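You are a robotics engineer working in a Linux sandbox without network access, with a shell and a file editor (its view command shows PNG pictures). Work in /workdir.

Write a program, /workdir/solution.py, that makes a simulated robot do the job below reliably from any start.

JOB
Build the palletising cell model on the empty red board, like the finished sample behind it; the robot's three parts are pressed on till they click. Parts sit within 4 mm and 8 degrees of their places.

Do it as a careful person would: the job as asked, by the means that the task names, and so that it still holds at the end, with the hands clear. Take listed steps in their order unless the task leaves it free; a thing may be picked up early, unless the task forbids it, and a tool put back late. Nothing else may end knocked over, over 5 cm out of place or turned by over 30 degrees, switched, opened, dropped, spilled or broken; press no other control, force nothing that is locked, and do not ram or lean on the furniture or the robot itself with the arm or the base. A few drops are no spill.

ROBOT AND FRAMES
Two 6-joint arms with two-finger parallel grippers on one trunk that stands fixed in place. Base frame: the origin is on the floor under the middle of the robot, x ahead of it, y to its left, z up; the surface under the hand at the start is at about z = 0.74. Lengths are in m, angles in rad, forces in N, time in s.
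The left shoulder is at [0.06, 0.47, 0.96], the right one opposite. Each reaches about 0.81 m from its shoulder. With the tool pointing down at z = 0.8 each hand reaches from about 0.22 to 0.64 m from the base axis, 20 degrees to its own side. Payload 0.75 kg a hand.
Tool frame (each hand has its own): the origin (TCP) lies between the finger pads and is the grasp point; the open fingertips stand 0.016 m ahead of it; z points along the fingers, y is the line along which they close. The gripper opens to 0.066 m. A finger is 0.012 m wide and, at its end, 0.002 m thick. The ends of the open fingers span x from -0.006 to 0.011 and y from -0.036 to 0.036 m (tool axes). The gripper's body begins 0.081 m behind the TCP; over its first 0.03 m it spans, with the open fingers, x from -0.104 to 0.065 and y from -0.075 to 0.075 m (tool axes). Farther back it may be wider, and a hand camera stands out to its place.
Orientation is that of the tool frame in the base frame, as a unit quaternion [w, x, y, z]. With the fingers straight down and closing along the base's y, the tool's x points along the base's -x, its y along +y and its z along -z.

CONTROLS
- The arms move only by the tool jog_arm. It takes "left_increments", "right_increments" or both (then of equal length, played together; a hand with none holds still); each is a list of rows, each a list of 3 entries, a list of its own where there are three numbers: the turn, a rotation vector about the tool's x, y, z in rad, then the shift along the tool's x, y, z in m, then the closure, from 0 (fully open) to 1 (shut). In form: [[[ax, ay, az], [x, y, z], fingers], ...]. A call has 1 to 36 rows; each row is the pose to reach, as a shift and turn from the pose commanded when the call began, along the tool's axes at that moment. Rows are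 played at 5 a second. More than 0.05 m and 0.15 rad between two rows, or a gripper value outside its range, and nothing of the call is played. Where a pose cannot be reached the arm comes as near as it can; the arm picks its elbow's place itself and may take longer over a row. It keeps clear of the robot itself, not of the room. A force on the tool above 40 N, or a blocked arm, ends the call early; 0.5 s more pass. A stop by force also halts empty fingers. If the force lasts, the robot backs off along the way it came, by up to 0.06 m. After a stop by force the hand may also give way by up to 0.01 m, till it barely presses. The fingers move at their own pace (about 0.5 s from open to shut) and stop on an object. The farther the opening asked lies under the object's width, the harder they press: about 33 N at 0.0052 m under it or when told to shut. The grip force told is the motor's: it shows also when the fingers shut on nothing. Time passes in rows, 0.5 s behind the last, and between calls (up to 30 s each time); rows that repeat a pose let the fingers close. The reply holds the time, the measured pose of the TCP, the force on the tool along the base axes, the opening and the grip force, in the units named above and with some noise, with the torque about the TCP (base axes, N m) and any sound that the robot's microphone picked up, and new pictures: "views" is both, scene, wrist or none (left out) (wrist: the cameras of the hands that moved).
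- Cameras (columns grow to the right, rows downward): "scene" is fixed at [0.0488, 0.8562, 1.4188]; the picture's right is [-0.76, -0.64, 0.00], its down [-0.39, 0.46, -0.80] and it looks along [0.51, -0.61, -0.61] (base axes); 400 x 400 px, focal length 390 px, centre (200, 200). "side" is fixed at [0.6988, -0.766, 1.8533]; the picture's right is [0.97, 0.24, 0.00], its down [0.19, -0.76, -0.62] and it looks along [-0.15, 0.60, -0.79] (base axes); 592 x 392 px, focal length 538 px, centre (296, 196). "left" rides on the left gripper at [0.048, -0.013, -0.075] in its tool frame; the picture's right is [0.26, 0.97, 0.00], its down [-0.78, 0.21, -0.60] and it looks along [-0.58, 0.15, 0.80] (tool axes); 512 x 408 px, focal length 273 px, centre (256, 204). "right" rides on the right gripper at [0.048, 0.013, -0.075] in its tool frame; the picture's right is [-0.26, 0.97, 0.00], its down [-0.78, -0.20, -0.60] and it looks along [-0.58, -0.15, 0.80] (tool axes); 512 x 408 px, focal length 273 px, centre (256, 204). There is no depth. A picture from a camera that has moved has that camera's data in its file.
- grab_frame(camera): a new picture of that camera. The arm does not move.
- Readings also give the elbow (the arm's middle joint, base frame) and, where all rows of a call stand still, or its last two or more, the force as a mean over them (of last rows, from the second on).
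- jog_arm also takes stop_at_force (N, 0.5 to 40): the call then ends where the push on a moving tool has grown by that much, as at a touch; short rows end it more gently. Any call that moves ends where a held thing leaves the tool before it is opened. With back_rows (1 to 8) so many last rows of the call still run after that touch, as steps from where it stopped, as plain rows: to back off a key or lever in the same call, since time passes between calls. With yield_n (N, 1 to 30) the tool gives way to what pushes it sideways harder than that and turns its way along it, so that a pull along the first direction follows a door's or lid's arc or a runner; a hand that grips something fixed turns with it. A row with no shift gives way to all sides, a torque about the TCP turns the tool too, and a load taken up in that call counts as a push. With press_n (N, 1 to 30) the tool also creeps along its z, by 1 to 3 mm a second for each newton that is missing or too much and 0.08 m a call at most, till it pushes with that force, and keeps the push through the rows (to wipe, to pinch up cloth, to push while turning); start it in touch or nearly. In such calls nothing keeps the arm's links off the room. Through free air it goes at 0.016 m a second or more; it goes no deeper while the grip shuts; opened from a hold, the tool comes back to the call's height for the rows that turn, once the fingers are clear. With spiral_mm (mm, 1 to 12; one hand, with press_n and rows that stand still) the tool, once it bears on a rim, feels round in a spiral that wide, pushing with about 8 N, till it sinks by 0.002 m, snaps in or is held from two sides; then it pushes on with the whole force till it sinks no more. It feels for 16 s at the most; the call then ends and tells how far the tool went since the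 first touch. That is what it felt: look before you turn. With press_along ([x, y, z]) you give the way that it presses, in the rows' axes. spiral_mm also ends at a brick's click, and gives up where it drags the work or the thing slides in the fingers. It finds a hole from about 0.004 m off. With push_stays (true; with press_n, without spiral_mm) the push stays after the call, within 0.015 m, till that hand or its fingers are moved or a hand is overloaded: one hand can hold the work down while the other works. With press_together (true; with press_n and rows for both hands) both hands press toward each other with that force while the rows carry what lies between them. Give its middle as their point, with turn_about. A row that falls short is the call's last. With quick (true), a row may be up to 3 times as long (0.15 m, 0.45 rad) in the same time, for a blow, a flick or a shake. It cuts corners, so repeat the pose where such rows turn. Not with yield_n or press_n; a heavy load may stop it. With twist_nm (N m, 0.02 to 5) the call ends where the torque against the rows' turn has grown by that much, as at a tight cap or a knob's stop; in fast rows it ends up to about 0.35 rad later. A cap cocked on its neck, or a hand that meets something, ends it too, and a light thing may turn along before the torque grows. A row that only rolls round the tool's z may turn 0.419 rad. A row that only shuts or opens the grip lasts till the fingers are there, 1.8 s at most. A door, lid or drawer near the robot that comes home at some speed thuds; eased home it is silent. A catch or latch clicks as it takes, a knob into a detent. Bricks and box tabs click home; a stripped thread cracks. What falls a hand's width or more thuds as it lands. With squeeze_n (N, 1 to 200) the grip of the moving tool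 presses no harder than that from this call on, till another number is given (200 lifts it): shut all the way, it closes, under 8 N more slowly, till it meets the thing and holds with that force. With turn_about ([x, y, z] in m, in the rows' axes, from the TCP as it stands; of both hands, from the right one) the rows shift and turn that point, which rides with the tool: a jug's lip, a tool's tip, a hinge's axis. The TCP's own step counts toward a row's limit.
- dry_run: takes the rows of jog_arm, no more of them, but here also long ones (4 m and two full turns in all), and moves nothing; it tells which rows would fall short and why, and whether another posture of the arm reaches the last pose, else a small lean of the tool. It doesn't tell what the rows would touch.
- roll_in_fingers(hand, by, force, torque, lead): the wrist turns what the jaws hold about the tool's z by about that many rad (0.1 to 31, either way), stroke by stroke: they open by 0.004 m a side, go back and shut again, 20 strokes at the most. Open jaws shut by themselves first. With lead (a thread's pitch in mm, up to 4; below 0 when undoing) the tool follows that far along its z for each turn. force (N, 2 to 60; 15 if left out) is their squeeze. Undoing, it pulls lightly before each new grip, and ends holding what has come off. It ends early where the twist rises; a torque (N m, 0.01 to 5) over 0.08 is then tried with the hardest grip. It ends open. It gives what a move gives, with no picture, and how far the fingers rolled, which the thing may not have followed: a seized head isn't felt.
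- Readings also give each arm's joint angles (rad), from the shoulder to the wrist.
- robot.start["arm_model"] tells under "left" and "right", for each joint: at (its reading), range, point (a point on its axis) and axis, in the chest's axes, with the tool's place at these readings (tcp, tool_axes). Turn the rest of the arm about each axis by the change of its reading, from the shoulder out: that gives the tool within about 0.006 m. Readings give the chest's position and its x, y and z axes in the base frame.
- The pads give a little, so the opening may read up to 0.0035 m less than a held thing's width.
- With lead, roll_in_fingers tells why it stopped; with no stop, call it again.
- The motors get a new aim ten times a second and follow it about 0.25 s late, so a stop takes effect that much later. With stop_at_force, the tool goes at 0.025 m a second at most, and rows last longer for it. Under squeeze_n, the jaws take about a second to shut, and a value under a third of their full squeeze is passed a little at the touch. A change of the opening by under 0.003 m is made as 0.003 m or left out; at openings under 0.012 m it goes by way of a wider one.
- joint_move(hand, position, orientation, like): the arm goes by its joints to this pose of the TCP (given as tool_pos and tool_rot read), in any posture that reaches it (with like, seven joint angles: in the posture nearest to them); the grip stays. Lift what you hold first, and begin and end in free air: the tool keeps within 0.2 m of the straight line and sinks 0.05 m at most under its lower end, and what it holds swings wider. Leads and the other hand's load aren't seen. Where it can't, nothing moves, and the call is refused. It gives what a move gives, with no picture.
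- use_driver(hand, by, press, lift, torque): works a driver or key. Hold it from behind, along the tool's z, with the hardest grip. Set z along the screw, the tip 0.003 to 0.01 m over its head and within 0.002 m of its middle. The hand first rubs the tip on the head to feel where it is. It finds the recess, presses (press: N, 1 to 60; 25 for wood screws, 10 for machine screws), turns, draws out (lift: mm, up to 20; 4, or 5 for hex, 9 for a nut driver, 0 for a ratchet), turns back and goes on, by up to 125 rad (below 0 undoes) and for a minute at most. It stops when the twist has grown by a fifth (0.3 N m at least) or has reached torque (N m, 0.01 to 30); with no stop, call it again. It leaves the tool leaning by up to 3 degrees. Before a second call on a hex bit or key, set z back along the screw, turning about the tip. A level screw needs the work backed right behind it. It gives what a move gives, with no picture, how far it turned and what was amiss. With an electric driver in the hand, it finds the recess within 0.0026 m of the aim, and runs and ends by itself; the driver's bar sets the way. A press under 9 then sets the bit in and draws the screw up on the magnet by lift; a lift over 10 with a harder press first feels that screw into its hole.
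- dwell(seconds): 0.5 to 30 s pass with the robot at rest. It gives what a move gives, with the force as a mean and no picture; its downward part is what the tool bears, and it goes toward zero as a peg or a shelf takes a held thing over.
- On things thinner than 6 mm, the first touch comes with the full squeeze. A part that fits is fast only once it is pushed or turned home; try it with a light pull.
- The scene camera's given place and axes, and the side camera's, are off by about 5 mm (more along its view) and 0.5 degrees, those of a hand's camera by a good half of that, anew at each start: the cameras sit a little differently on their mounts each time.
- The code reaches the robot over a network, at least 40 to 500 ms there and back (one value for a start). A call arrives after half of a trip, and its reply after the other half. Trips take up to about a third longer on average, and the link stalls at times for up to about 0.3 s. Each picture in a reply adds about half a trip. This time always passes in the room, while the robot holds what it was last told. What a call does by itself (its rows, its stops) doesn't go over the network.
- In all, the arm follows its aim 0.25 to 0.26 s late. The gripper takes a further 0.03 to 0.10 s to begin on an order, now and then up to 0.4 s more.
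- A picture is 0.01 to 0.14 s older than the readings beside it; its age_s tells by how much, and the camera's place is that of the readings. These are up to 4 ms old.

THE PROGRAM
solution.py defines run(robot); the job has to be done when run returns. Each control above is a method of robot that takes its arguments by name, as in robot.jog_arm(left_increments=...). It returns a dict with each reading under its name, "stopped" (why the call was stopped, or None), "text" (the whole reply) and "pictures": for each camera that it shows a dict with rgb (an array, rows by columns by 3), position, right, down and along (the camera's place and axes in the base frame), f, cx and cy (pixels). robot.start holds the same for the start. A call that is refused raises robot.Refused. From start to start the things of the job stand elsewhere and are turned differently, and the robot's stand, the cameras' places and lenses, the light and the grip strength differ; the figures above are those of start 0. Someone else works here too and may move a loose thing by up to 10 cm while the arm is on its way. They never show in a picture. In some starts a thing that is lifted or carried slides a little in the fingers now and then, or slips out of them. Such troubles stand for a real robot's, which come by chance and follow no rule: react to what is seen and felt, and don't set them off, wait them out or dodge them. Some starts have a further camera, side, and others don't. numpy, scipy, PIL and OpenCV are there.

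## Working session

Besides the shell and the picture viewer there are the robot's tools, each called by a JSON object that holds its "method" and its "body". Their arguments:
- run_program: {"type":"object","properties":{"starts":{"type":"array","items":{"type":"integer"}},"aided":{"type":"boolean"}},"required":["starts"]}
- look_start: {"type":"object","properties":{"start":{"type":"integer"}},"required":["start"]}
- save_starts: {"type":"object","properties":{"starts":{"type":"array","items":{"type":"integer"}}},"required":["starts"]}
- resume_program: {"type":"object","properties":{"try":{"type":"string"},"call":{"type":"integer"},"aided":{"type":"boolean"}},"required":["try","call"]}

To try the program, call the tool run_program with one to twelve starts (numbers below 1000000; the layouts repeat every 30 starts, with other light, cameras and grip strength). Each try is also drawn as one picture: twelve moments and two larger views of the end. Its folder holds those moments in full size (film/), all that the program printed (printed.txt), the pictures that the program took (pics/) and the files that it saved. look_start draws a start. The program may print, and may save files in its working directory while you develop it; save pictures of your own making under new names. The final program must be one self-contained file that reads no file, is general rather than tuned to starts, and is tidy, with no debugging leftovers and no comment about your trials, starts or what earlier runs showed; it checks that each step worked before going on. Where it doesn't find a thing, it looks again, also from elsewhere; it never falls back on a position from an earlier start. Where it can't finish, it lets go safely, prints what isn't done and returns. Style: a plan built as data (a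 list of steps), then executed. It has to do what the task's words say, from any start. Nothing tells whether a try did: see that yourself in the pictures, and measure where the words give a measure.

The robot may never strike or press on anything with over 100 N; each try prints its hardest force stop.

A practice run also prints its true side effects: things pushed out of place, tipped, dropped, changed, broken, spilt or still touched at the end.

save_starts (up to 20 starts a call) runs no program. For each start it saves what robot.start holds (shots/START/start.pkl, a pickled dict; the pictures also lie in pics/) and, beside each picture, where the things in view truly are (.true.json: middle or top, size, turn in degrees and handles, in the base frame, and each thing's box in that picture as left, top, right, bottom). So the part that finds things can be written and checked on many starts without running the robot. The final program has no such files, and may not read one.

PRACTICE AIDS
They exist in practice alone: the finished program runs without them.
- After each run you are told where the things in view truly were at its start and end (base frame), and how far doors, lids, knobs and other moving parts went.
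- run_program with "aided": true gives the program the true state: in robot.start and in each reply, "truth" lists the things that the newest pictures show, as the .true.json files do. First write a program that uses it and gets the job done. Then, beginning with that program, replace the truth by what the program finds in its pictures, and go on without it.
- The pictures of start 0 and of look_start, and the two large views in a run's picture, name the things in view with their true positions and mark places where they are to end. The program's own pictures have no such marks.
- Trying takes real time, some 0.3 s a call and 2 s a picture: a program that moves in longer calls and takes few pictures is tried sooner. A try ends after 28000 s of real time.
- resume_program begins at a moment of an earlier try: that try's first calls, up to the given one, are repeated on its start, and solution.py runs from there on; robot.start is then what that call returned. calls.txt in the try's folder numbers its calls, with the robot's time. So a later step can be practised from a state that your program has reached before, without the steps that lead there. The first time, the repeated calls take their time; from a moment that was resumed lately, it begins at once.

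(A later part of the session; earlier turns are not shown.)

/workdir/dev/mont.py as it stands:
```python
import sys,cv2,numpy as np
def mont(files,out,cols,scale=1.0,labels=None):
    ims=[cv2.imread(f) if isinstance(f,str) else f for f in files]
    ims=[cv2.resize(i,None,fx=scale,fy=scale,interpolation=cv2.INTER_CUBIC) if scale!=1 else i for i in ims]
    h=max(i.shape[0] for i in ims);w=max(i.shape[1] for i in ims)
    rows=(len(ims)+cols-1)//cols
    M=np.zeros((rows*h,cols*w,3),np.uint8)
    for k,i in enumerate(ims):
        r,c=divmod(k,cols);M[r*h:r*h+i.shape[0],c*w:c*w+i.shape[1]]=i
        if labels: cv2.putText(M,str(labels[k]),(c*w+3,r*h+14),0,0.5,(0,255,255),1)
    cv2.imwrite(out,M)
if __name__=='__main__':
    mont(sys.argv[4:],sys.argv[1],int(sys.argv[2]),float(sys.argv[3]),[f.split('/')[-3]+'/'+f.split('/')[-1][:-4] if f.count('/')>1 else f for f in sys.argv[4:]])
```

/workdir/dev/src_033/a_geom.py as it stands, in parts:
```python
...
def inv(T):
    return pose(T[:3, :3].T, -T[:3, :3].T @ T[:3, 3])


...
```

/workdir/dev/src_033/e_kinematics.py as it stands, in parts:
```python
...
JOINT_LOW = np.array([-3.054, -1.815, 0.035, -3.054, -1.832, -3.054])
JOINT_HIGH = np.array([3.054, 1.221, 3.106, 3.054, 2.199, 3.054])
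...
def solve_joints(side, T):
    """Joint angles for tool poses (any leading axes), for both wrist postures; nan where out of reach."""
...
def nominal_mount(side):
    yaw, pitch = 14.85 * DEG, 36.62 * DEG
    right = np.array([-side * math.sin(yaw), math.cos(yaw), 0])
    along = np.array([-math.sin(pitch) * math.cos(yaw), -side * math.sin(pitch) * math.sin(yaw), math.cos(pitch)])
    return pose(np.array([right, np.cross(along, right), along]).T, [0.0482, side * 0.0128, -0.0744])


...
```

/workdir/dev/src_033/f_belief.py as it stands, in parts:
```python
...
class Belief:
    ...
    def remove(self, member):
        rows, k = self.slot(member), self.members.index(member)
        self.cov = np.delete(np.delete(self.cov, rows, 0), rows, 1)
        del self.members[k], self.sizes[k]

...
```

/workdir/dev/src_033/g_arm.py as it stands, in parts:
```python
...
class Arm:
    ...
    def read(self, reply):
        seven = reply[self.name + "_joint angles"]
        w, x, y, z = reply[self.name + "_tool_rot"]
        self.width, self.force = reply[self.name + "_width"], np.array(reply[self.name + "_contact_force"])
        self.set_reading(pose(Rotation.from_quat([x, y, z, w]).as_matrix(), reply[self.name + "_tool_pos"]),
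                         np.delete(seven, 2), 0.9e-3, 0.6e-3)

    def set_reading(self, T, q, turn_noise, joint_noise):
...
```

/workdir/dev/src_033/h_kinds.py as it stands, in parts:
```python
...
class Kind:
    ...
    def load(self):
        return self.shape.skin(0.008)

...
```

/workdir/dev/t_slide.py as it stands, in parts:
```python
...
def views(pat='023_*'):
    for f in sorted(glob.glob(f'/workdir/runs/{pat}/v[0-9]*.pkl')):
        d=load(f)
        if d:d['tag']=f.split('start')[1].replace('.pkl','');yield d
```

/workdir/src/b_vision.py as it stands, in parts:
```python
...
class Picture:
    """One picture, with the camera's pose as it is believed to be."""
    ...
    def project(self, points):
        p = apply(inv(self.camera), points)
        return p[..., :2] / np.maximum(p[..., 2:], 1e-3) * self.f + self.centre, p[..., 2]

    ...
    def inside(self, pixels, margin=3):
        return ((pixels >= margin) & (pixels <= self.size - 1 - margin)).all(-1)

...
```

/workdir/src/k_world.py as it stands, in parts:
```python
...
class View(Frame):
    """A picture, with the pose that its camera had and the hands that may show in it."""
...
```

```bash
cd /workdir && ls runs/034_start166 runs/034_start166/film && ls runs/034_start166/pics | wc -l && cat dev/lab.py dev/mk.sh dev/res.py dev/core.py
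```

```text
runs/034_start166:
calls.txt
film
film.png
pics
printed.txt
solution.py

runs/034_start166/film:
00_0s.png
01_51s.png
02_120s.png
03_189s.png
04_304s.png
05_418s.png
06_653s.png
07_861s.png
08_1063s.png
09_1314s.png
10_1535s.png
11_1836s.png
368

import pickle,time,traceback
SC=np.r_[[1/DEG]*3,[1000]*3]
np.set_printoptions(precision=1,suppress=True,linewidth=200)
T0=time.time();LOG=open('log.txt','w');ST={'n':0,'v':0,'t':0,'d':0}
def say(*a):print(f"[{ST['n']} {ST['t']:.0f}s c{time.process_time():.0f} w{time.time()-T0:.0f}]"+' '*ST['d'],*a,file=LOG,flush=True)
def extra(r):return [l for l in r['text'].split('\n') if l and not l.startswith(('left_','right_','chest','time_s','taken','stops so far','left joints allow','right joints allow'))]
class Rec:
    def __init__(s,robot):s.robot=robot;s.start=robot.start;s.Refused=robot.Refused
    def __getattr__(s,name):
        if name.startswith('__'):raise AttributeError(name)
        def f(**k):
            ST['n']+=1
            try:r=getattr(s.robot,name)(**k)
            except s.Refused as e:say('REFUSED',name,e,k if name=='joint_move' else '');raise
            ST['t']=r.get('time_s',ST['t'])
            if extra(r) and name!='grab_frame':say('TEXT',name,extra(r))
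            if r.get('truth'):ST['truth']=r['truth']
            return r
        return f
def brief(x):
    if isinstance(x,Thing):return f'{x.kind.name}@{x.middle*1000}'
    if isinstance(x,Arm):return x.name
    if isinstance(x,Hold):return f'{x.arm.name} pad{apply(x.tool,PAD)*1000} z{x.tool[:3,2]} w{x.width*1000:.0f} c{x.cost:.1f}'
    if isinstance(x,Pass):return f'pass at {x.giver_pose[:3,3]*1000} to {brief(x.taker)}'
    if isinstance(x,Step):return x.name
    return ''
def traced(cls,name,show=lambda r:r):
    old=getattr(cls,name)
    def f(self,*a,**k):
        say('>',name,*[b for b in map(brief,a) if b]);ST['d']+=1
        try:r=old(self,*a,**k)
        except Exception as e:ST['d']-=1;say('!',name,repr(e));raise
        ST['d']-=1
        if r is not None:say('<',name,show(r))
        return r
    setattr(cls,name,f)
for c,n in((Hands,'pick'),(Hands,'hand_over'),(Hands,'put'),(Hands,'press'),(Scout,'inspect'),(Scout,'hunt'),(Scout,'relocate'),(Builder,'recover'),(Builder,'audit'),(Scout,'confirm'),(Hands,'ease'),(Arm,'move_joints')):traced(c,n)
traced(Builder,'ordered',lambda r:[s.name for s in r])
traced(Builder,'next_pick',lambda r:(r[0].name,brief(r[1]),round(r[2].cost,1),type(r[2].then).__name__))
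def patch(cls):
    def deco(f):
        old=getattr(cls,f.__name__);setattr(cls,f.__name__,lambda self,*a,**k:f(old,self,*a,**k))
    return deco
def dump(w,v):
    p=v.picture;im=(255*(p.rgb[...,::-1]/255.)**.7).astype(np.uint8);im=cv2.resize(im,None,fx=2,fy=2,interpolation=cv2.INTER_CUBIC)
    for t in v.tried:
        if t.known:
            L=outline(p,t.kind.shape,t.pose,w.around(t,v),5)
            if len(L.points):
                for q in (p.project(apply(t.pose,L.points))[0]+.5)*2-.5:cv2.circle(im,(int(round(q[0]*8)),int(round(q[1]*8))),8,(0,255,0),-1,cv2.LINE_AA,3)
    cv2.putText(im,f'v{v.n}',(5,25),0,.8,(255,255,255),2);cv2.imwrite(f'v{v.n:03d}.jpg',im,[1,80])
@patch(World)
def look(old,w,arm):
    v=old(w,arm);ST['v']+=1;v.n=ST['v'];v.tried=[];v.call=ST['n']
    pickle.dump(dict(png=cv2.imencode(".png",v.picture.rgb)[1],call=v.call,arm=arm.name,camera=v.pose,f=v.picture.f,things=[(t.kind.name,t.pose,t.known,getattr(t.parent,'name',None),w.belief.doubt(w.slopes_in(v,t))) for t in w.things],hands=[(a.pose,a.width) for a in w.arms]),open(f'v{v.n:03d}.pkl','wb'))
    return v
@patch(World)
def match(old,w,*a,**k):
    m=old(w,*a,**k);ST['m'].append(m);return m
@patch(World)
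def sight(old,w,t,v,*a,**k):
    ST['m']=[];T=inv(v.pose)@t.pose;r=old(w,t,v,*a,**k)
    if ST['m'] and ST.get('surveyed') and r is not None:
        m=ST['m'];v.tried.append(t);R=both(v.pose[:3,:3]);say(f'v{v.n} {v.arm.name[0]} {t.kind.name} {r} {m[0].share:.2f}'+(f'/{max(x.share for x in m[1:]):.2f}' if m[1:] else ''),f'n{m[0].count:.0f}',R@twist_between(T,inv(v.pose)@t.pose)*SC,(t.evidence-t.evidence[0])[1:] if len(t.evidence)>1 else '');dump(w,v)
    return r
def colour_evidence(picture, shape, poses, others):
    """For poses that look much alike: how well the pixels in which they differ go with each."""
    corners = picture.project(np.vstack([apply(T, shape.corners) for T in poses]))[0]
    low, high = np.maximum(corners.min(0) - 8, 1), np.minimum(corners.max(0) + 8, picture.size - 2)
    step = max(1, int((high - low).max() / 90))
    grid = np.stack(np.meshgrid(*[np.arange(int(a), int(b), step) for a, b in zip(low, high)]), -1).reshape(-1, 2)
    if not len(grid):
        return np.zeros(len(poses))
    paints = np.array([picture.cast(grid.astype(float), [(shape, T)] + others)[1] for T in poses])
    telling = (paints != paints[0]).any(0) & (paints != PAINT["unknown"]).all(0) & (paints != PAINT["finger"]).all(0)
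    return likeness(picture)[paints[:, telling], grid[telling, 1], grid[telling, 0]].sum(1) * step / 255

@patch(World)
def learn(old,w,t,v,m):
    old(w,t,v,m)
    if len(t.evidence)>1:
        P=[t.pose@u for u in t.kind.look_alikes];a=w.around(t,v);c=colour_evidence(v.picture,t.kind.shape,P,a)
        e=np.array([merit(fit(v.picture,t.kind.shape,T,spread(0.3*DEG,0.3*MM),a,3)) for T in P]);say(f'way v{v.n}',t.kind.name,'edge',(e-e[0])[1:],'col',(c-c[0])[1:])
@patch(World)
def examine(old,w,*a):
    f=old(w,*a);w.finds.append(f);return f
@patch(World)
def search(old,w,t,vs,*a,**k):
    w.finds=[];r=old(w,t,vs,*a,**k);say('search',t.kind.name,r,[round(f.quality,2) for f in w.finds],brief(t) if r else '',[v.n for v in vs][-1]);return r
@patch(Scout)
def survey(old,s):
    old(s);ST['surveyed']=1;w=s.world
    pickle.dump(([(t.kind.name,t.pose) for t in w.things if t.known],[a.calibration.state for a in w.arms]),open('lay.pkl','wb'))
@patch(Hands)
def lower(old,h,t,pl):
    a=t.parent;o=lambda:(t.pose-pl.goal())[:3,3]*1000;b=o();d=norm(h.doubt(t,pl))*1000;tw=twist_between(pl.goal(),t.pose)[:3]/DEG;r=old(h,t,pl)
    say('lower',t.kind.name,f'sunk {r*1000:.1f}/{pl.depth*1000:.0f} doubt {d:.2f}','from',b,'to',o(),'turn',tw,'tilt',round(math.degrees(math.acos(-a.pose[2,2]))));return r
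@patch(Place)
def holds(old,pl,t,*a):
    r=old(pl,t,*a);say('holds',t.kind.name,r,twist_between(pl.goal(),t.pose)*SC);return r
@patch(Hands)
def take(old,h,a,t,p):
    say('take width',round(a.width*1000,1),'pad off',a.pose[:3,:3].T@(apply(t.pose,p)-apply(a.pose,PAD))*1000,'tilt',round(math.degrees(math.acos(-a.pose[2,2]))));old(h,a,t,p)
@patch(Arm)
def push(old,a,q,point,force,*r):
    T=a.pose;x=old(a,q,point,force,*r)
    if norm(force):say('push',force,'read',a.force,'moved',twist_between(T,a.pose)*SC)
    return x
class Pk(pickle.Pickler):
    def persistent_id(s,o):
        if isinstance(o,type) and globals().get(o.__name__) is o:return('g',o.__name__)
        if isinstance(o,Kind):return('k',o.name)
        if isinstance(o,Rec):return('r',)
        if isinstance(o,Backdrop):return('n',)
        if o is BODY:return('g','BODY')
def keep(b):
    with open(f's{ST["n"]:04d}.pkl','wb') as f:Pk(f).dump(b)
@patch(Builder)
def recover(old,b):keep(b);old(b)
@patch(Builder)
def ordered(old,b,p):keep(b);return old(b,p)
@patch(Builder)
def build(old,b,p):
    try:old(b,p)
    finally:keep(b)
_run=run
def run(robot):
    try:_run(Rec(robot))
    except Exception:say(traceback.format_exc());print('CRASH',traceback.format_exc()[-200:])
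    finally:
        import resource;say('END',resource.getrusage(0).ru_maxrss//1024,'MB')
@patch(Arm)
def glide(old,a,T,*r):
    S=a.pose;old(a,T,*r);m=(apply(a.pose,PAD)-apply(T,PAD))*1000
    if norm(m)>3 and (len(r)<2 or r[1]) or ST.get('all'):say('MISS',a.name[0],m,'of',(apply(T,PAD)-apply(S,PAD))*1000,'F',a.force,'lag',a.lag_state[:3].T.ravel()*1000)
#!/bin/sh
cd /workdir; cat src/[a-y]_*.py dev/lab.py ${1:+dev/$1.py} > solution.py; python -m py_compile solution.py
class Up(pickle.Unpickler):
    def persistent_load(s,p):return globals()[p[1]] if p[0]=='g' else KINDS[p[1]] if p[0]=='k' else None
def run(robot):
    import json
    R,N,NAMES,ALL=json.load(open('/workdir/dev/res.json'))
    b=Up(open(f'/workdir/runs/{R}/s{N:04d}.pkl','rb')).load();rec=Rec(robot);ST.update(n=N,surveyed=1,all=ALL,v=500)
    for a in b.world.arms:a.robot=rec
    for v in b.world.views:v.n=0;v.tried=[]
    try:
        b.recover();plan=[s for s in PLAN if not NAMES or s.name in NAMES or s.name in b.placed]
        b.work(plan)
        if not NAMES:b.audit(plan)
        b.clear_hands();print('placed',len(b.placed))
    except Exception:say(traceback.format_exc());print('CRASH',traceback.format_exc()[-200:])
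import glob,pickle,sys,time
for f in sorted(glob.glob('/workdir/src/[a-y]_*.py')):
    exec(compile(open(f).read(),f,'exec'),globals())
np.set_printoptions(precision=2,suppress=True,linewidth=220)
def pics(run):
    L=pickle.load(open(f'/workdir/runs/{run}/log.pkl','rb'));out=[]
    for n,k,r in L:
        if n=='grab_frame':
            h=k['camera'];p=Picture(r['pictures'][h]);p.h=h;p.tag=r.get('tag');p.state=r.get('state');p.read=p.camera.copy();p.truth=r.get('truth');p.cmd=r.get('cmd');out.append(p)
    return out
def draw(p,items,others=(),scale=2,crop=None,gamma=0.7,step=2.0):
    im=(255*(p.rgb[...,::-1]/255.)**gamma).astype(np.uint8)
    im=cv2.resize(im,None,fx=scale,fy=scale,interpolation=cv2.INTER_CUBIC);allpx=[]
    for k,(sh,T) in enumerate(items):
        L=outline(p,sh,T,[x for j,x in enumerate(items) if j!=k]+list(others),step)
        if not len(L.points):continue
        px=(p.project(apply(T,L.points))[0]+.5)*scale-.5;allpx.append(px)
        for q,w in zip(px,L.weight):cv2.circle(im,(int(round(q[0]*8)),int(round(q[1]*8))),7,(0,255,0) if w>.5 else (255,255,0),-1,cv2.LINE_AA,3)
    if crop and allpx:
        a=np.vstack(allpx);c=((a.min(0)+a.max(0))/2).astype(int);r=crop*scale//2
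        im=cv2.copyMakeBorder(im,r,r,r,r,0)[c[1]:c[1]+2*r,c[0]:c[0]+2*r].copy()
    return im
sys.path.insert(0,'/workdir/dev')
from mont import mont
class Up(pickle.Unpickler):
    def persistent_load(s,p):return globals()[p[1]] if p[0]=='g' else KINDS[p[1]] if p[0]=='k' else None
def state(run,n=None):
    f=sorted(glob.glob(f'/workdir/runs/{run}/s[0-9]*.pkl'));f=f[-1] if n is None else f[0] if n==0 else f'/workdir/runs/{run}/s{n:04d}.pkl'
    return Up(open(f,'rb')).load()
```

View /workdir/runs/034_start166/film.png

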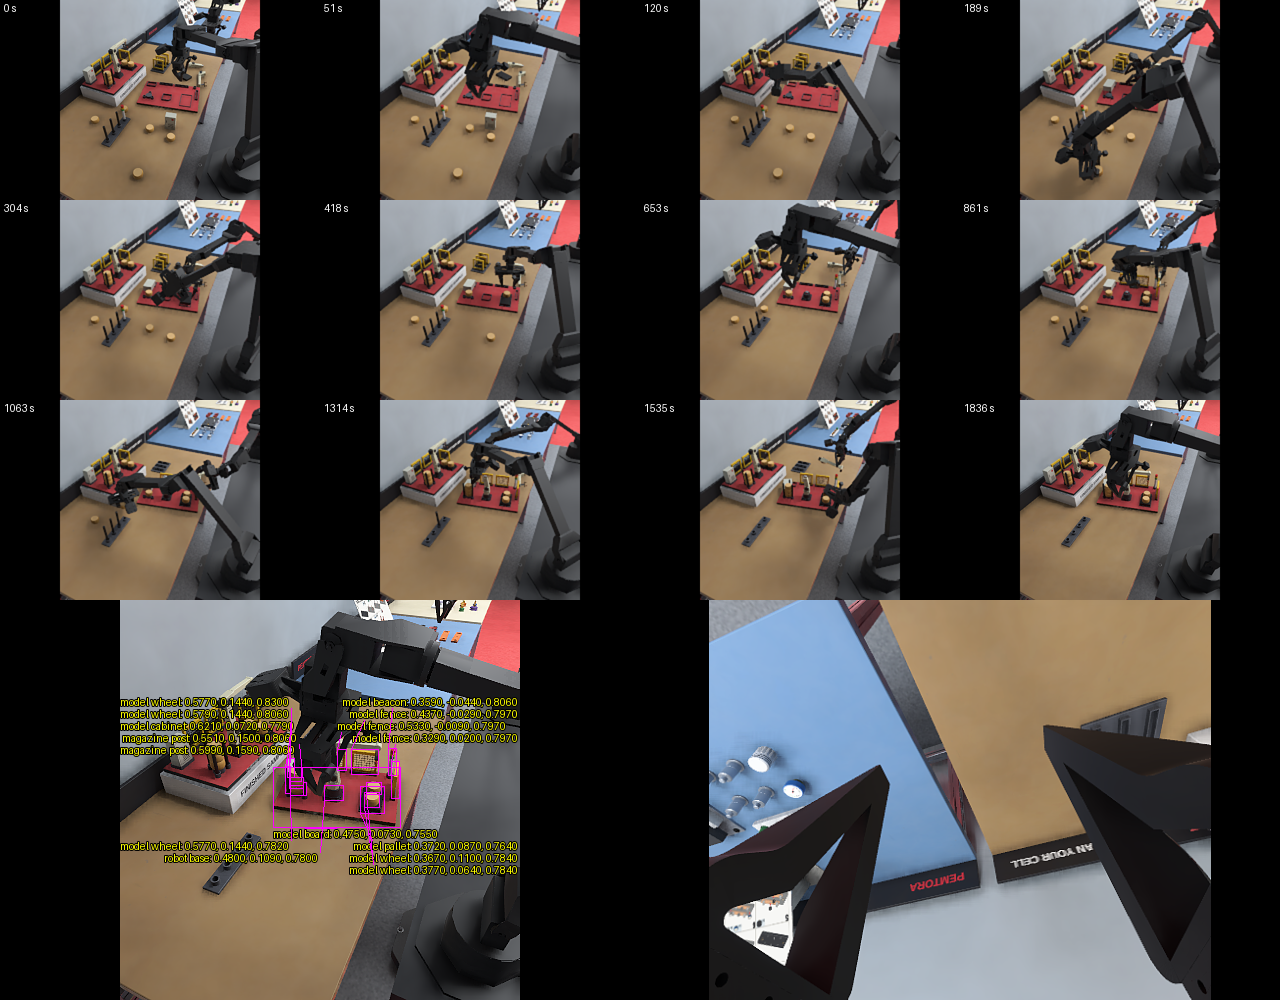

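View /workdir/runs/034_start169/film.png

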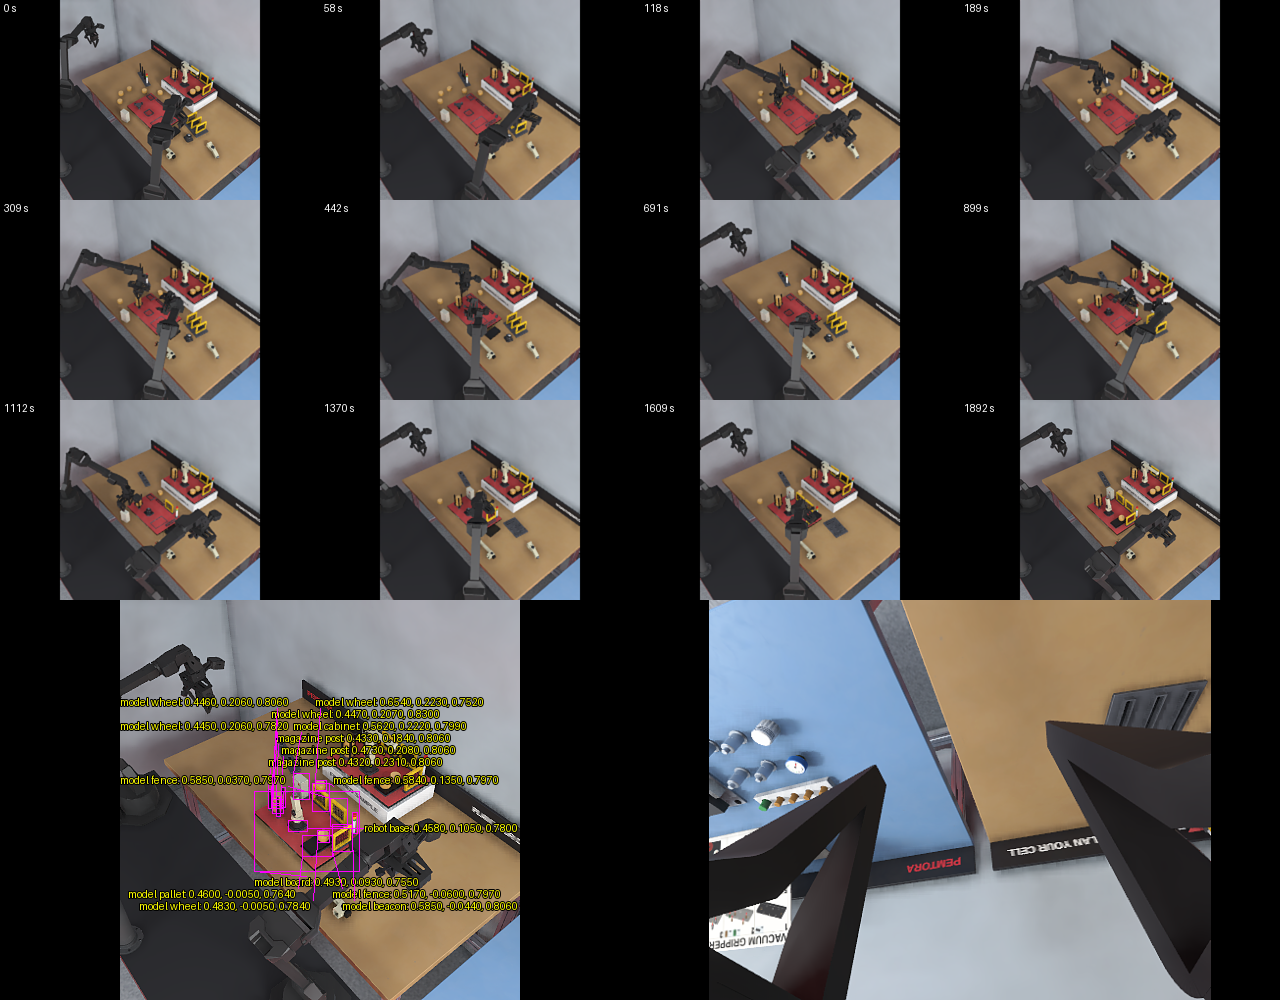

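View /workdir/runs/034_start174/film.png

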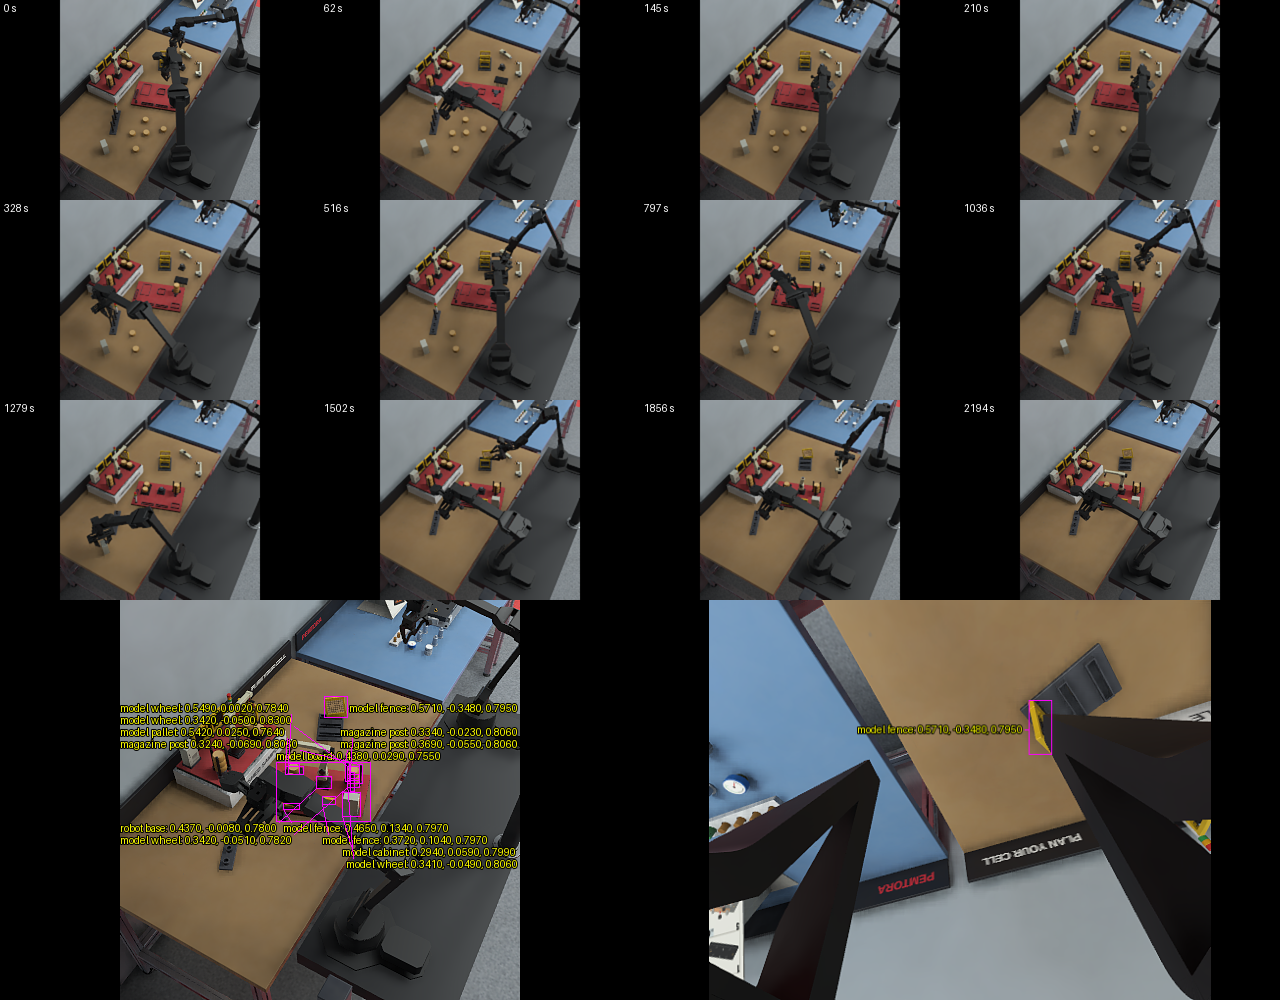

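```bash
cd /workdir && head -c 1500 runs/034_start166/calls.txt; ls runs/034_start166/pics | head -5; sh dev/mk.sh
```

```text
1 1.2 s jog_arm
2 6.0 s jog_arm
3 7.2 s jog_arm
4 12.2 s jog_arm
5 12.3 s grab_frame
6 18.4 s jog_arm
7 18.5 s grab_frame
8 18.8 s grab_frame
9 21.7 s jog_arm
10 21.8 s grab_frame
11 25.6 s jog_arm
12 25.7 s grab_frame
13 27.9 s jog_arm
14 28.0 s grab_frame
15 31.7 s jog_arm
16 31.7 s grab_frame
17 37.8 s jog_arm
18 37.9 s grab_frame
19 38.2 s grab_frame
20 41.0 s jog_arm
21 41.1 s grab_frame
22 44.9 s jog_arm
23 45.0 s grab_frame
24 47.3 s jog_arm
25 47.3 s grab_frame
26 51.0 s jog_arm
27 80.3 s jog_arm
28 80.4 s grab_frame
29 82.8 s jog_arm
30 85.0 s jog_arm
31 91.8 s jog_arm
32 94.4 s jog_arm
33 94.5 s grab_frame
34 96.2 s jog_arm
35 97.7 s jog_arm
36 100.1 s jog_arm
37 101.7 s jog_arm
38 101.8 s grab_frame
39 104.1 s jog_arm
40 105.7 s jog_arm
41 107.1 s jog_arm
42 109.9 s jog_arm
43 111.7 s jog_arm
44 111.8 s grab_frame
45 114.3 s jog_arm
46 120.1 s jog_arm
47 122.7 s jog_arm
48 122.8 s grab_frame
49 126.7 s jog_arm
50 126.7 s grab_frame
51 135.1 s jog_arm
52 137.3 s jog_arm
53 137.4 s grab_frame
54 139.3 s jog_arm
55 140.9 s jog_arm
56 142.7 s jog_arm
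57 145.2 s jog_arm
58 147.2 s jog_arm
59 149.2 s jog_arm
60 150.6 s jog_arm
61 151.9 s jog_arm
62 152.0 s grab_frame
63 154.3 s grab_frame
64 157.0 s jog_arm
65 158.8 s jog_arm
66 160.4 s jog_arm
67 163.9 s jog_arm
68 167.5 s jog_arm
69 169.5 s jog_arm
70 169.6 s grab_frame
71 177.8 s jog_arm
72 177.8 s grab_frame
73 179.3 s jog_arm
74 180.9 s jog_arm
75 182.9 s jog_arm
76 183.0 s grab_frame
77 185.1 s jog_arm
78 186.5 s j000_left.json
000_left.png
000_right.json
000_right.png
000_scene.json
```

{"method": "run_program", "body": {"starts": [166,169,174]}}

```text
start 166: the program ran to its end; ended at 1921 s after 897 calls; force stops 0; side effects: none; picture: runs/035_start166/film.png
truly, at the start (base frame, m): model board middle [0.476, 0.072, 0.755], turned -168.0 degrees; magazine post middle [0.609, 0.493, 0.798], turned -89.0 degrees; model fence middle [0.659, -0.164, 0.789], turned 1.0 degrees; magazine post middle [0.61, 0.445, 0.798], turned -89.0 degrees; model fence middle [0.66, -0.214, 0.789], turned 1.0 degrees; magazine post middle [0.611, 0.397, 0.798], turned -89.0 degrees; model fence middle [0.661, -0.264, 0.789], turned 1.0 degrees; model beacon middle [0.612, 0.349, 0.798], turned -89.0 degrees; model pallet middle [0.468, -0.162, 0.748], turned -112.0 degrees; model cabinet middle [0.384, 0.292, 0.783], turned -167.0 degrees; model wheel middle [0.355, 0.359, 0.752], turned 27.0 degrees; model wheel middle [0.406, 0.575, 0.752], turned 47.0 degrees; model wheel middle [0.655, 0.285, 0.752], turned -1.0 degrees; model wheel middle [0.748, 0.413, 0.752], turned -128.0 degrees; model wheel middle [0.468, 0.351, 0.752], turned -37.0 degrees; robot base middle [0.544, -0.256, 0.763], turned 73.0 degrees
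truly, at the end (base frame, m): model board middle [0.476, 0.072, 0.755], turned -168.0 degrees; magazine post middle [0.6, 0.158, 0.806], turned 41.0 degrees; model fence middle [0.33, 0.019, 0.797], turned 102.0 degrees; magazine post middle [0.554, 0.148, 0.806], turned 70.0 degrees; model fence middle [0.534, -0.01, 0.797], turned 11.0 degrees; magazine post middle [0.585, 0.113, 0.806], turned 0.0 degrees; model fence middle [0.438, -0.03, 0.797], turned 12.0 degrees; model beacon middle [0.359, -0.044, 0.806], turned -78.0 degrees; model pallet middle [0.373, 0.087, 0.764], turned 12.0 degrees; model cabinet middle [0.616, 0.028, 0.799], turned -168.0 degrees; model wheel middle [0.579, 0.139, 0.806], turned -138.0 degrees; model wheel middle [0.58, 0.14, 0.782], turned 147.0 degrees; model wheel middle [0.369, 0.11, 0.784], turned -165.0 degrees; model wheel middle [0.378, 0.062, 0.784], turned 96.0 degrees; model wheel middle [0.58, 0.139, 0.83], turned -162.0 degrees; robot base middle [0.481, 0.109, 0.78], turned -168.0 degrees
post 1: the post does not lie in the fingers as it seemed to
The model is built.

start 169: the program ran to its end; ended at 2059 s after 890 calls; force stops 0; side effects: none; picture: runs/035_start169/film.png
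truly, at the start (base frame, m): model board middle [0.493, 0.093, 0.755], turned -89.0 degrees; magazine post middle [0.682, 0.509, 0.798], turned -106.0 degrees; model fence middle [0.637, -0.136, 0.789], turned -7.0 degrees; magazine post middle [0.669, 0.463, 0.798], turned -106.0 degrees; model fence middle [0.631, -0.185, 0.789], turned -7.0 degrees; magazine post middle [0.656, 0.417, 0.798], turned -106.0 degrees; model fence middle [0.625, -0.235, 0.789], turned -7.0 degrees; model beacon middle [0.643, 0.37, 0.798], turned -106.0 degrees; model pallet middle [0.477, -0.128, 0.748], turned -85.0 degrees; model cabinet middle [0.304, 0.166, 0.783], turned 102.0 degrees; model wheel middle [0.499, 0.405, 0.752], turned -147.0 degrees; model wheel middle [0.575, 0.314, 0.752], turned -87.0 degrees; model wheel middle [0.654, 0.223, 0.752], turned -7.0 degrees; model wheel middle [0.368, 0.334, 0.752], turned -10.0 degrees; model wheel middle [0.42, 0.403, 0.752], turned 39.0 degrees; robot base middle [0.526, -0.227, 0.763], turned -104.0 degrees
truly, at the end (base frame, m): model board middle [0.493, 0.093, 0.755], turned -89.0 degrees; magazine post middle [0.432, 0.23, 0.806], turned 91.0 degrees; model fence middle [0.584, 0.134, 0.797], turned 91.0 degrees; magazine post middle [0.433, 0.184, 0.806], turned 30.0 degrees; model fence middle [0.585, 0.037, 0.797], turned 91.0 degrees; magazine post middle [0.473, 0.208, 0.806], turned 92.0 degrees; model fence middle [0.517, -0.06, 0.797], turned 1.0 degrees; model beacon middle [0.585, -0.043, 0.806], turned -93.0 degrees; model pallet middle [0.459, -0.006, 0.764], turned -89.0 degrees; model cabinet middle [0.563, 0.222, 0.799], turned -89.0 degrees; model wheel middle [0.446, 0.208, 0.806], turned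 -176.0 degrees; model wheel middle [0.445, 0.207, 0.83], turned -115.0 degrees; model wheel middle [0.435, -0.006, 0.784], turned 19.0 degrees; model wheel middle [0.482, -0.005, 0.784], turned 127.0 degrees; model wheel middle [0.446, 0.207, 0.782], turned 9.0 degrees; robot base middle [0.457, 0.105, 0.78], turned -89.0 degrees
The model is built.

start 174: the program ran to its end; ended at 2316 s after 937 calls; force stops 0; side effects: none; picture: runs/035_start174/film.png
truly, at the start (base frame, m): model board middle [0.438, 0.03, 0.755], turned 18.0 degrees; magazine post middle [0.547, 0.421, 0.798], turned -65.0 degrees; model fence middle [0.537, -0.239, 0.789], turned 26.0 degrees; magazine post middle [0.567, 0.377, 0.798], turned -65.0 degrees; model fence middle [0.56, -0.284, 0.789], turned 26.0 degrees; magazine post middle [0.587, 0.334, 0.798], turned -65.0 degrees; model fence middle [0.582, -0.329, 0.789], turned 26.0 degrees; model beacon middle [0.608, 0.291, 0.798], turned -65.0 degrees; model pallet middle [0.368, -0.183, 0.748], turned -76.0 degrees; model cabinet middle [0.508, 0.552, 0.783], turned 145.0 degrees; model wheel middle [0.275, 0.257, 0.752], turned 50.0 degrees; model wheel middle [0.412, 0.25, 0.752], turned -137.0 degrees; model wheel middle [0.43, 0.378, 0.752], turned 11.0 degrees; model wheel middle [0.357, 0.333, 0.752], turned 137.0 degrees; model wheel middle [0.351, 0.462, 0.752], turned -129.0 degrees; robot base middle [0.422, -0.305, 0.763], turned -92.0 degrees
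truly, at the end (base frame, m): model board middle [0.438, 0.029, 0.755], turned 18.0 degrees; magazine post middle [0.369, -0.054, 0.806], turned 90.0 degrees; model fence middle [0.466, 0.135, 0.797], turned -162.0 degrees; magazine post middle [0.334, -0.023, 0.806], turned -117.0 degrees; model fence middle [0.578, 0.097, 0.797], turned -72.0 degrees; magazine post middle [0.324, -0.068, 0.806], turned 93.0 degrees; model fence middle [0.372, 0.105, 0.797], turned 18.0 degrees; model beacon middle [0.542, 0.157, 0.806], turned -73.0 degrees; model pallet middle [0.542, 0.026, 0.764], turned -162.0 degrees; model cabinet middle [0.294, 0.059, 0.799], turned 18.0 degrees; model wheel middle [0.343, -0.05, 0.806], turned -88.0 degrees; model wheel middle [0.551, 0.003, 0.784], turned -1.0 degrees; model wheel middle [0.535, 0.049, 0.784], turned -178.0 degrees; model wheel middle [0.343, -0.05, 0.782], turned -29.0 degrees; model wheel middle [0.342, -0.049, 0.83], turned 39.0 degrees; robot base middle [0.438, -0.007, 0.78], turned 18.0 degrees
cabinet: there is nothing between the fingers
fence 2: there is nothing between the fingers
fence 3: the fence does not lie as it seemed to
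fence 3: the fence does not lie as it seemed to
fence 3: the fence does not lie as it seemed to
fence 3: the fence does not lie as it seemed to
upper arm: there is nothing between the fingers
The model is built.
```

```bash
cd /workdir && ls runs/034_start166/pics | sed -n 1,80p | tr '\n' ' '; cat runs/034_start166/pics/012_*.json | head -c 900; echo; cat dev/mont.py; cat dev/sheet.py; sed -n 78,140p runs/034_start166/calls.txt | tr '\n' ';'
```

```text
000_left.json 000_left.png 000_right.json 000_right.png 000_scene.json 000_scene.png 000_side.json 000_side.png 007_left.json 007_left.png 010_left.json 010_left.png 011_left.json 011_left.png 013_left.json 013_left.png 016_left.json 016_left.png 018_left.json 018_left.png 021_right.json 021_right.png 024_right.json 024_right.png 025_right.json 025_right.png 027_right.json 027_right.png 030_right.json 030_right.png 032_right.json 032_right.png 037_left.json 037_left.png 043_left.json 043_left.png 049_left.json 049_left.png 057_left.json 057_left.png 062_left.json 062_left.png 065_left.json 065_left.png 069_right.json 069_right.png 080_right.json 080_right.png 081_left.json 081_left.png 090_left.json 090_left.png 093_left.json 093_left.png 097_left.json 097_left.png 103_left.json 103_left.png 111_left.json 111_left.png 115_left.json 115_left.png 125_left.json 125_left.png 131_left.json 131_left.png 135_right.json 135_right.png 138_right.json 138_right.png 145_right.json 145_right.png 152_right.json 152_right.png 156_right.json 156_right.png 161_left.json 161_left.png 169_right.json 169_right.png 
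import sys,cv2,numpy as np
def mont(files,out,cols,scale=1.0,labels=None):
    ims=[cv2.imread(f) if isinstance(f,str) else f for f in files]
    ims=[cv2.resize(i,None,fx=scale,fy=scale,interpolation=cv2.INTER_CUBIC) if scale!=1 else i for i in ims]
    h=max(i.shape[0] for i in ims);w=max(i.shape[1] for i in ims)
    rows=(len(ims)+cols-1)//cols
    M=np.zeros((rows*h,cols*w,3),np.uint8)
    for k,i in enumerate(ims):
        r,c=divmod(k,cols);M[r*h:r*h+i.shape[0],c*w:c*w+i.shape[1]]=i
        if labels: cv2.putText(M,str(labels[k]),(c*w+3,r*h+14),0,0.5,(0,255,255),1)
    cv2.imwrite(out,M)
if __name__=='__main__':
    mont(sys.argv[4:],sys.argv[1],int(sys.argv[2]),float(sys.argv[3]),[f.split('/')[-3]+'/'+f.split('/')[-1][:-4] if f.count('/')>1 else f for f in sys.argv[4:]])
import sys,cv2,numpy as np
run=sys.argv[1];ims=[]
for a in sys.argv[2:]:
    n,*c=a.split(':');im=cv2.imread(f'/workdir/runs/{run}/v{int(n):03d}.jpg')
    if im is None:continue
    if c:x,y,r=map(int,c[0].split(','));im=cv2.copyMakeBorder(im,r,r,r,r,0)[y:y+2*r,x:x+2*r]
    ims.append(im)
k=2 if len(ims) in(2,4) else 3 if len(ims)>1 else 1;W=min(1000,1950//k);H=W*4//5
ims=[cv2.resize(i,(int(H*i.shape[1]/i.shape[0]),H),interpolation=cv2.INTER_AREA) for i in ims];ims=[cv2.copyMakeBorder(i,0,0,0,max(0,W-i.shape[1]),0)[:,:W] for i in ims]
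while len(ims)%k:ims.append(ims[0]*0)
cv2.imwrite('/workdir/view/a.png',np.vstack([np.hstack(ims[i:i+k]) for i in range(0,len(ims),k)]))
78 186.5 s jog_arm;79 189.3 s jog_arm;80 190.9 s jog_arm;81 191.0 s grab_frame;82 199.0 s jog_arm;83 201.2 s jog_arm;84 204.3 s jog_arm;85 210.5 s jog_arm;86 214.1 s jog_arm;87 214.2 s grab_frame;88 217.0 s jog_arm;89 218.8 s jog_arm;90 220.4 s jog_arm;91 220.4 s grab_frame;92 222.7 s jog_arm;93 224.3 s jog_arm;94 225.9 s jog_arm;95 227.7 s jog_arm;96 229.3 s jog_arm;97 230.9 s jog_arm;98 232.2 s jog_arm;99 233.7 s jog_arm;100 233.7 s grab_frame;101 236.0 s jog_arm;102 238.0 s jog_arm;103 240.0 s jog_arm;104 241.4 s jog_arm;105 241.5 s grab_frame;106 251.1 s jog_arm;107 252.1 s jog_arm;108 252.2 s grab_frame;109 254.6 s jog_arm;110 256.2 s jog_arm;111 256.3 s grab_frame;112 258.5 s jog_arm;113 260.1 s jog_arm;114 261.5 s jog_arm;115 264.3 s jog_arm;116 265.9 s jog_arm;117 266.0 s grab_frame;118 274.3 s jog_arm;119 276.7 s jog_arm;120 279.2 s jog_arm;121 286.1 s jog_arm;122 289.1 s jog_arm;123 289.2 s grab_frame;124 291.9 s jog_arm;125 293.7 s jog_arm;126 295.3 s jog_arm;127 295.4 s grab_frame;128 297.9 s jog_arm;129 303.9 s jog_arm;130 306.2 s jog_arm;131 306.3 s grab_frame;132 308.4 s jog_arm;133 310.2 s jog_arm;134 311.8 s jog_arm;135 313.4 s jog_arm;136 315.8 s jog_arm;137 317.1 s jog_arm;138 318.5 s jog_arm;139 318.6 s grab_frame;140 321.3 s grab_frame;cat: 'runs/034_start166/pics/012_*.json': No such file or directory
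```

```bash
cd /workdir && cat runs/034_start166/pics/037_left.json; P=runs/034_start166/pics; python dev/mont.py view/a.png 3 1.0 $P/037_left.png $P/043_left.png $P/049_left.png $P/057_left.png $P/062_left.png $P/065_left.png $P/069_right.png $P/080_right.png $P/081_left.png
```

```text
{"position": [0.4516, 0.4129, 0.8152], "right": [0.8338, -0.322, -0.4485], "down": [0.3447, -0.3309, 0.8785], "along": [-0.4313, -0.8871, -0.165], "f": 272.7, "cx": 256.0, "cy": 204.0, "age_s": 0.031}
```

View /workdir/view/a.png

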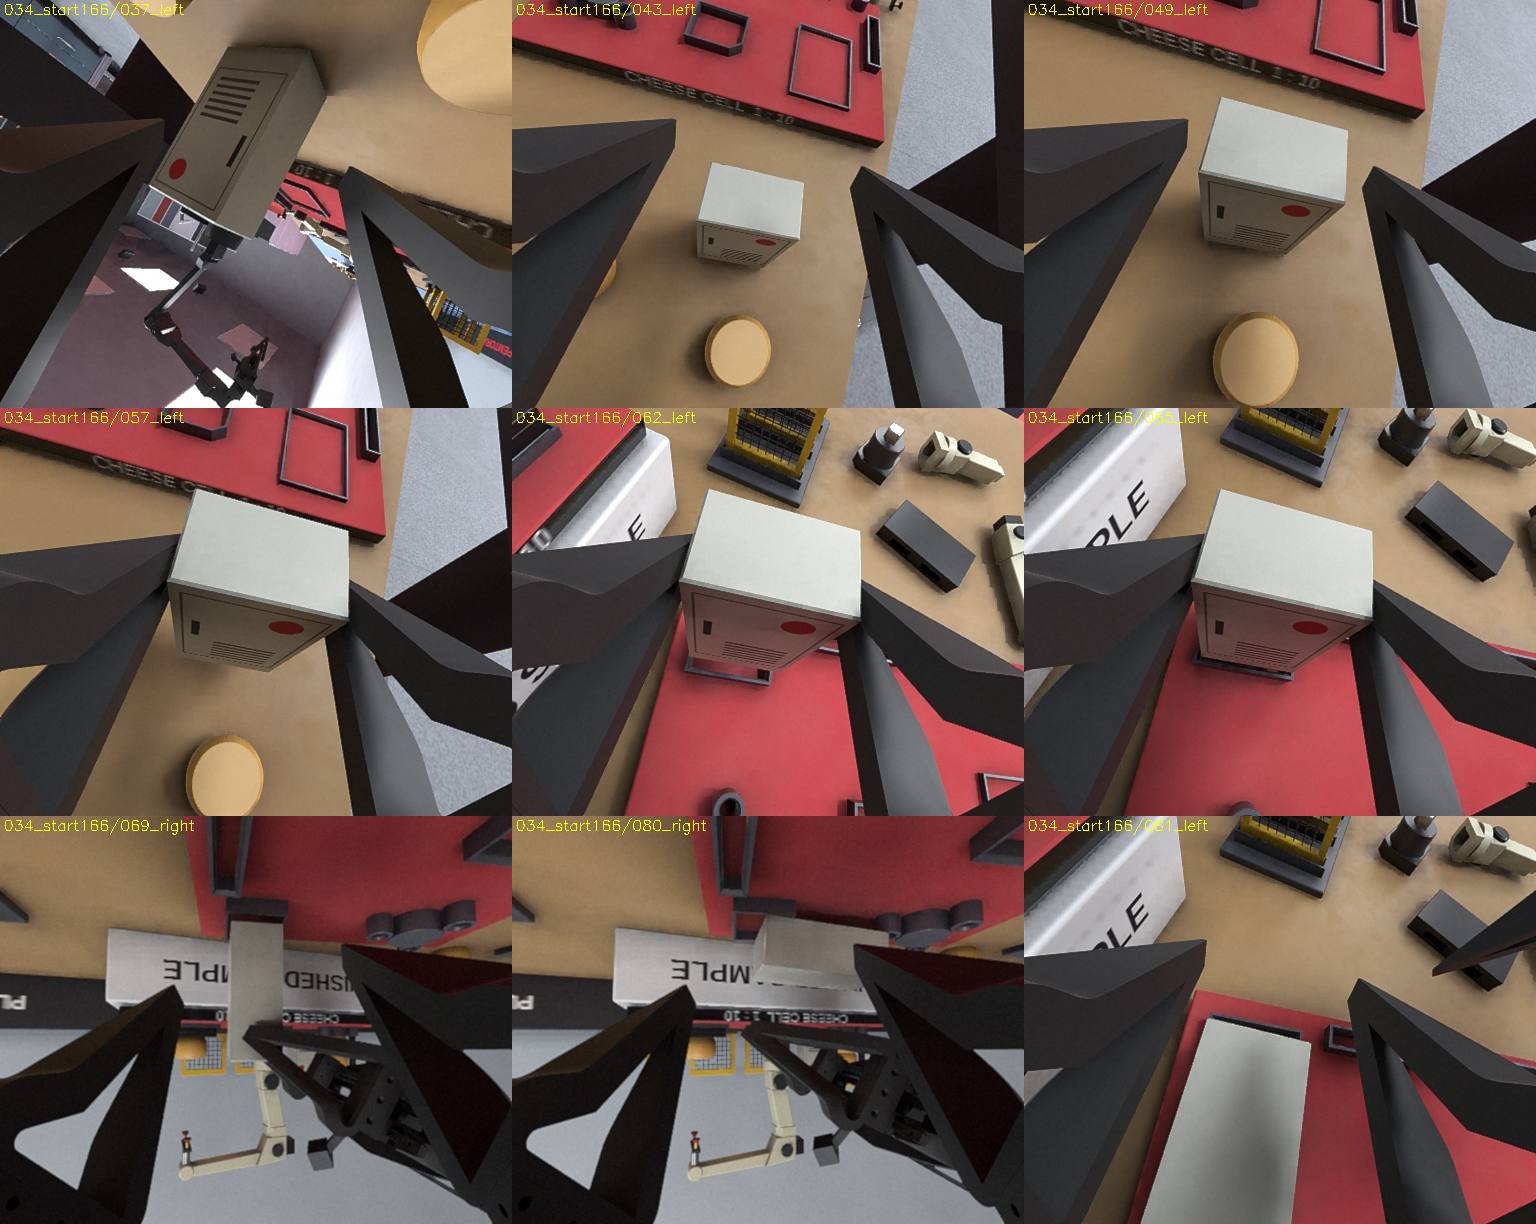

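```bash
cd /workdir && cat > dev/rp.py <<'EOF'
# replay of an unlogged run's pictures with the calibration of a logged run on the same start
exec(open('/workdir/dev/core.py').read())
import json,os
def piclist(run):
    return sorted([f[:-4] for f in glob.glob(f'/workdir/runs/{run}/pics/*.png') if ('left' in f or 'right' in f) and '/000_' not in f],key=lambda f:int(os.path.basename(f).split('_')[0]))
def loadpic(f):
    d=json.load(open(f+'.json'));d['rgb']=cv2.imread(f+'.png')[...,::-1].copy();return Picture(d)
def view_of(w,f):
    p=loadpic(f);arm=w.arms[f.endswith('right')];T=p.camera@inv(nominal_mount(arm.side));q=solve_joints(arm.side,T)
    ok=((q>JOINT_LOW-.05)&(q<JOINT_HIGH+.05)).all(1);q=q[ok][0] if ok.any() else q[0]
    arm.set_reading(T,q,0.3e-3,0.01);arm.width=0.066
    w.views.append(View(p,w.cameras[arm],w.arms))
    if len(w.views)>10:w.belief.remove(w.views.pop(0))
    return w.views[-1]
EOF
cat > /tmp/a.py <<'EOF'
exec(open('/workdir/dev/rp.py').read())
L=piclist('034_start174');out=[]
for f in L:
    p=loadpic(f);px,d=p.project(np.array([[0.571,-0.348,0.795]]))
    if p.inside(px,30)[0] and 0.02<d[0]<0.4:out.append((os.path.basename(f),px[0].round(),d[0].round(2)))
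print(len(L));[print(o) for o in out]
EOF
python /tmp/a.py
```

```text
180
('030_right', array([277., 220.]), np.float64(0.38))
('479_right', array([333., 269.]), np.float64(0.22))
('483_right', array([342., 328.]), np.float64(0.2))
('490_right', array([335., 307.]), np.float64(0.21))
('615_right', array([275., 111.]), np.float64(0.16))
('618_right', array([283., 111.]), np.float64(0.13))
('629_right', array([254., 146.]), np.float64(0.28))
('631_right', array([227., 121.]), np.float64(0.26))
('633_right', array([368.,  91.]), np.float64(0.15))
('637_right', array([390.,  92.]), np.float64(0.13))
('643_right', array([366.,  95.]), np.float64(0.15))
('751_left', array([88., 37.]), np.float64(0.37))
('755_left', array([71., 39.]), np.float64(0.34))
```

```bash
cd /workdir && P=runs/034_start174/pics; ls $P | grep png | sed -n 92,112p | tr '\n' ' '; python dev/mont.py view/a.png 3 1.0 $P/615_right.png $P/618_right.png $P/629_right.png $P/631_right.png $P/633_right.png $P/637_right.png
```

```text
441_left.png 445_left.png 448_left.png 455_left.png 460_left.png 463_left.png 472_left.png 477_left.png 479_right.png 483_right.png 490_right.png 497_right.png 499_right.png 506_left.png 531_left.png 535_left.png 542_left.png 544_left.png 546_left.png 549_right.png 558_right.png 
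```

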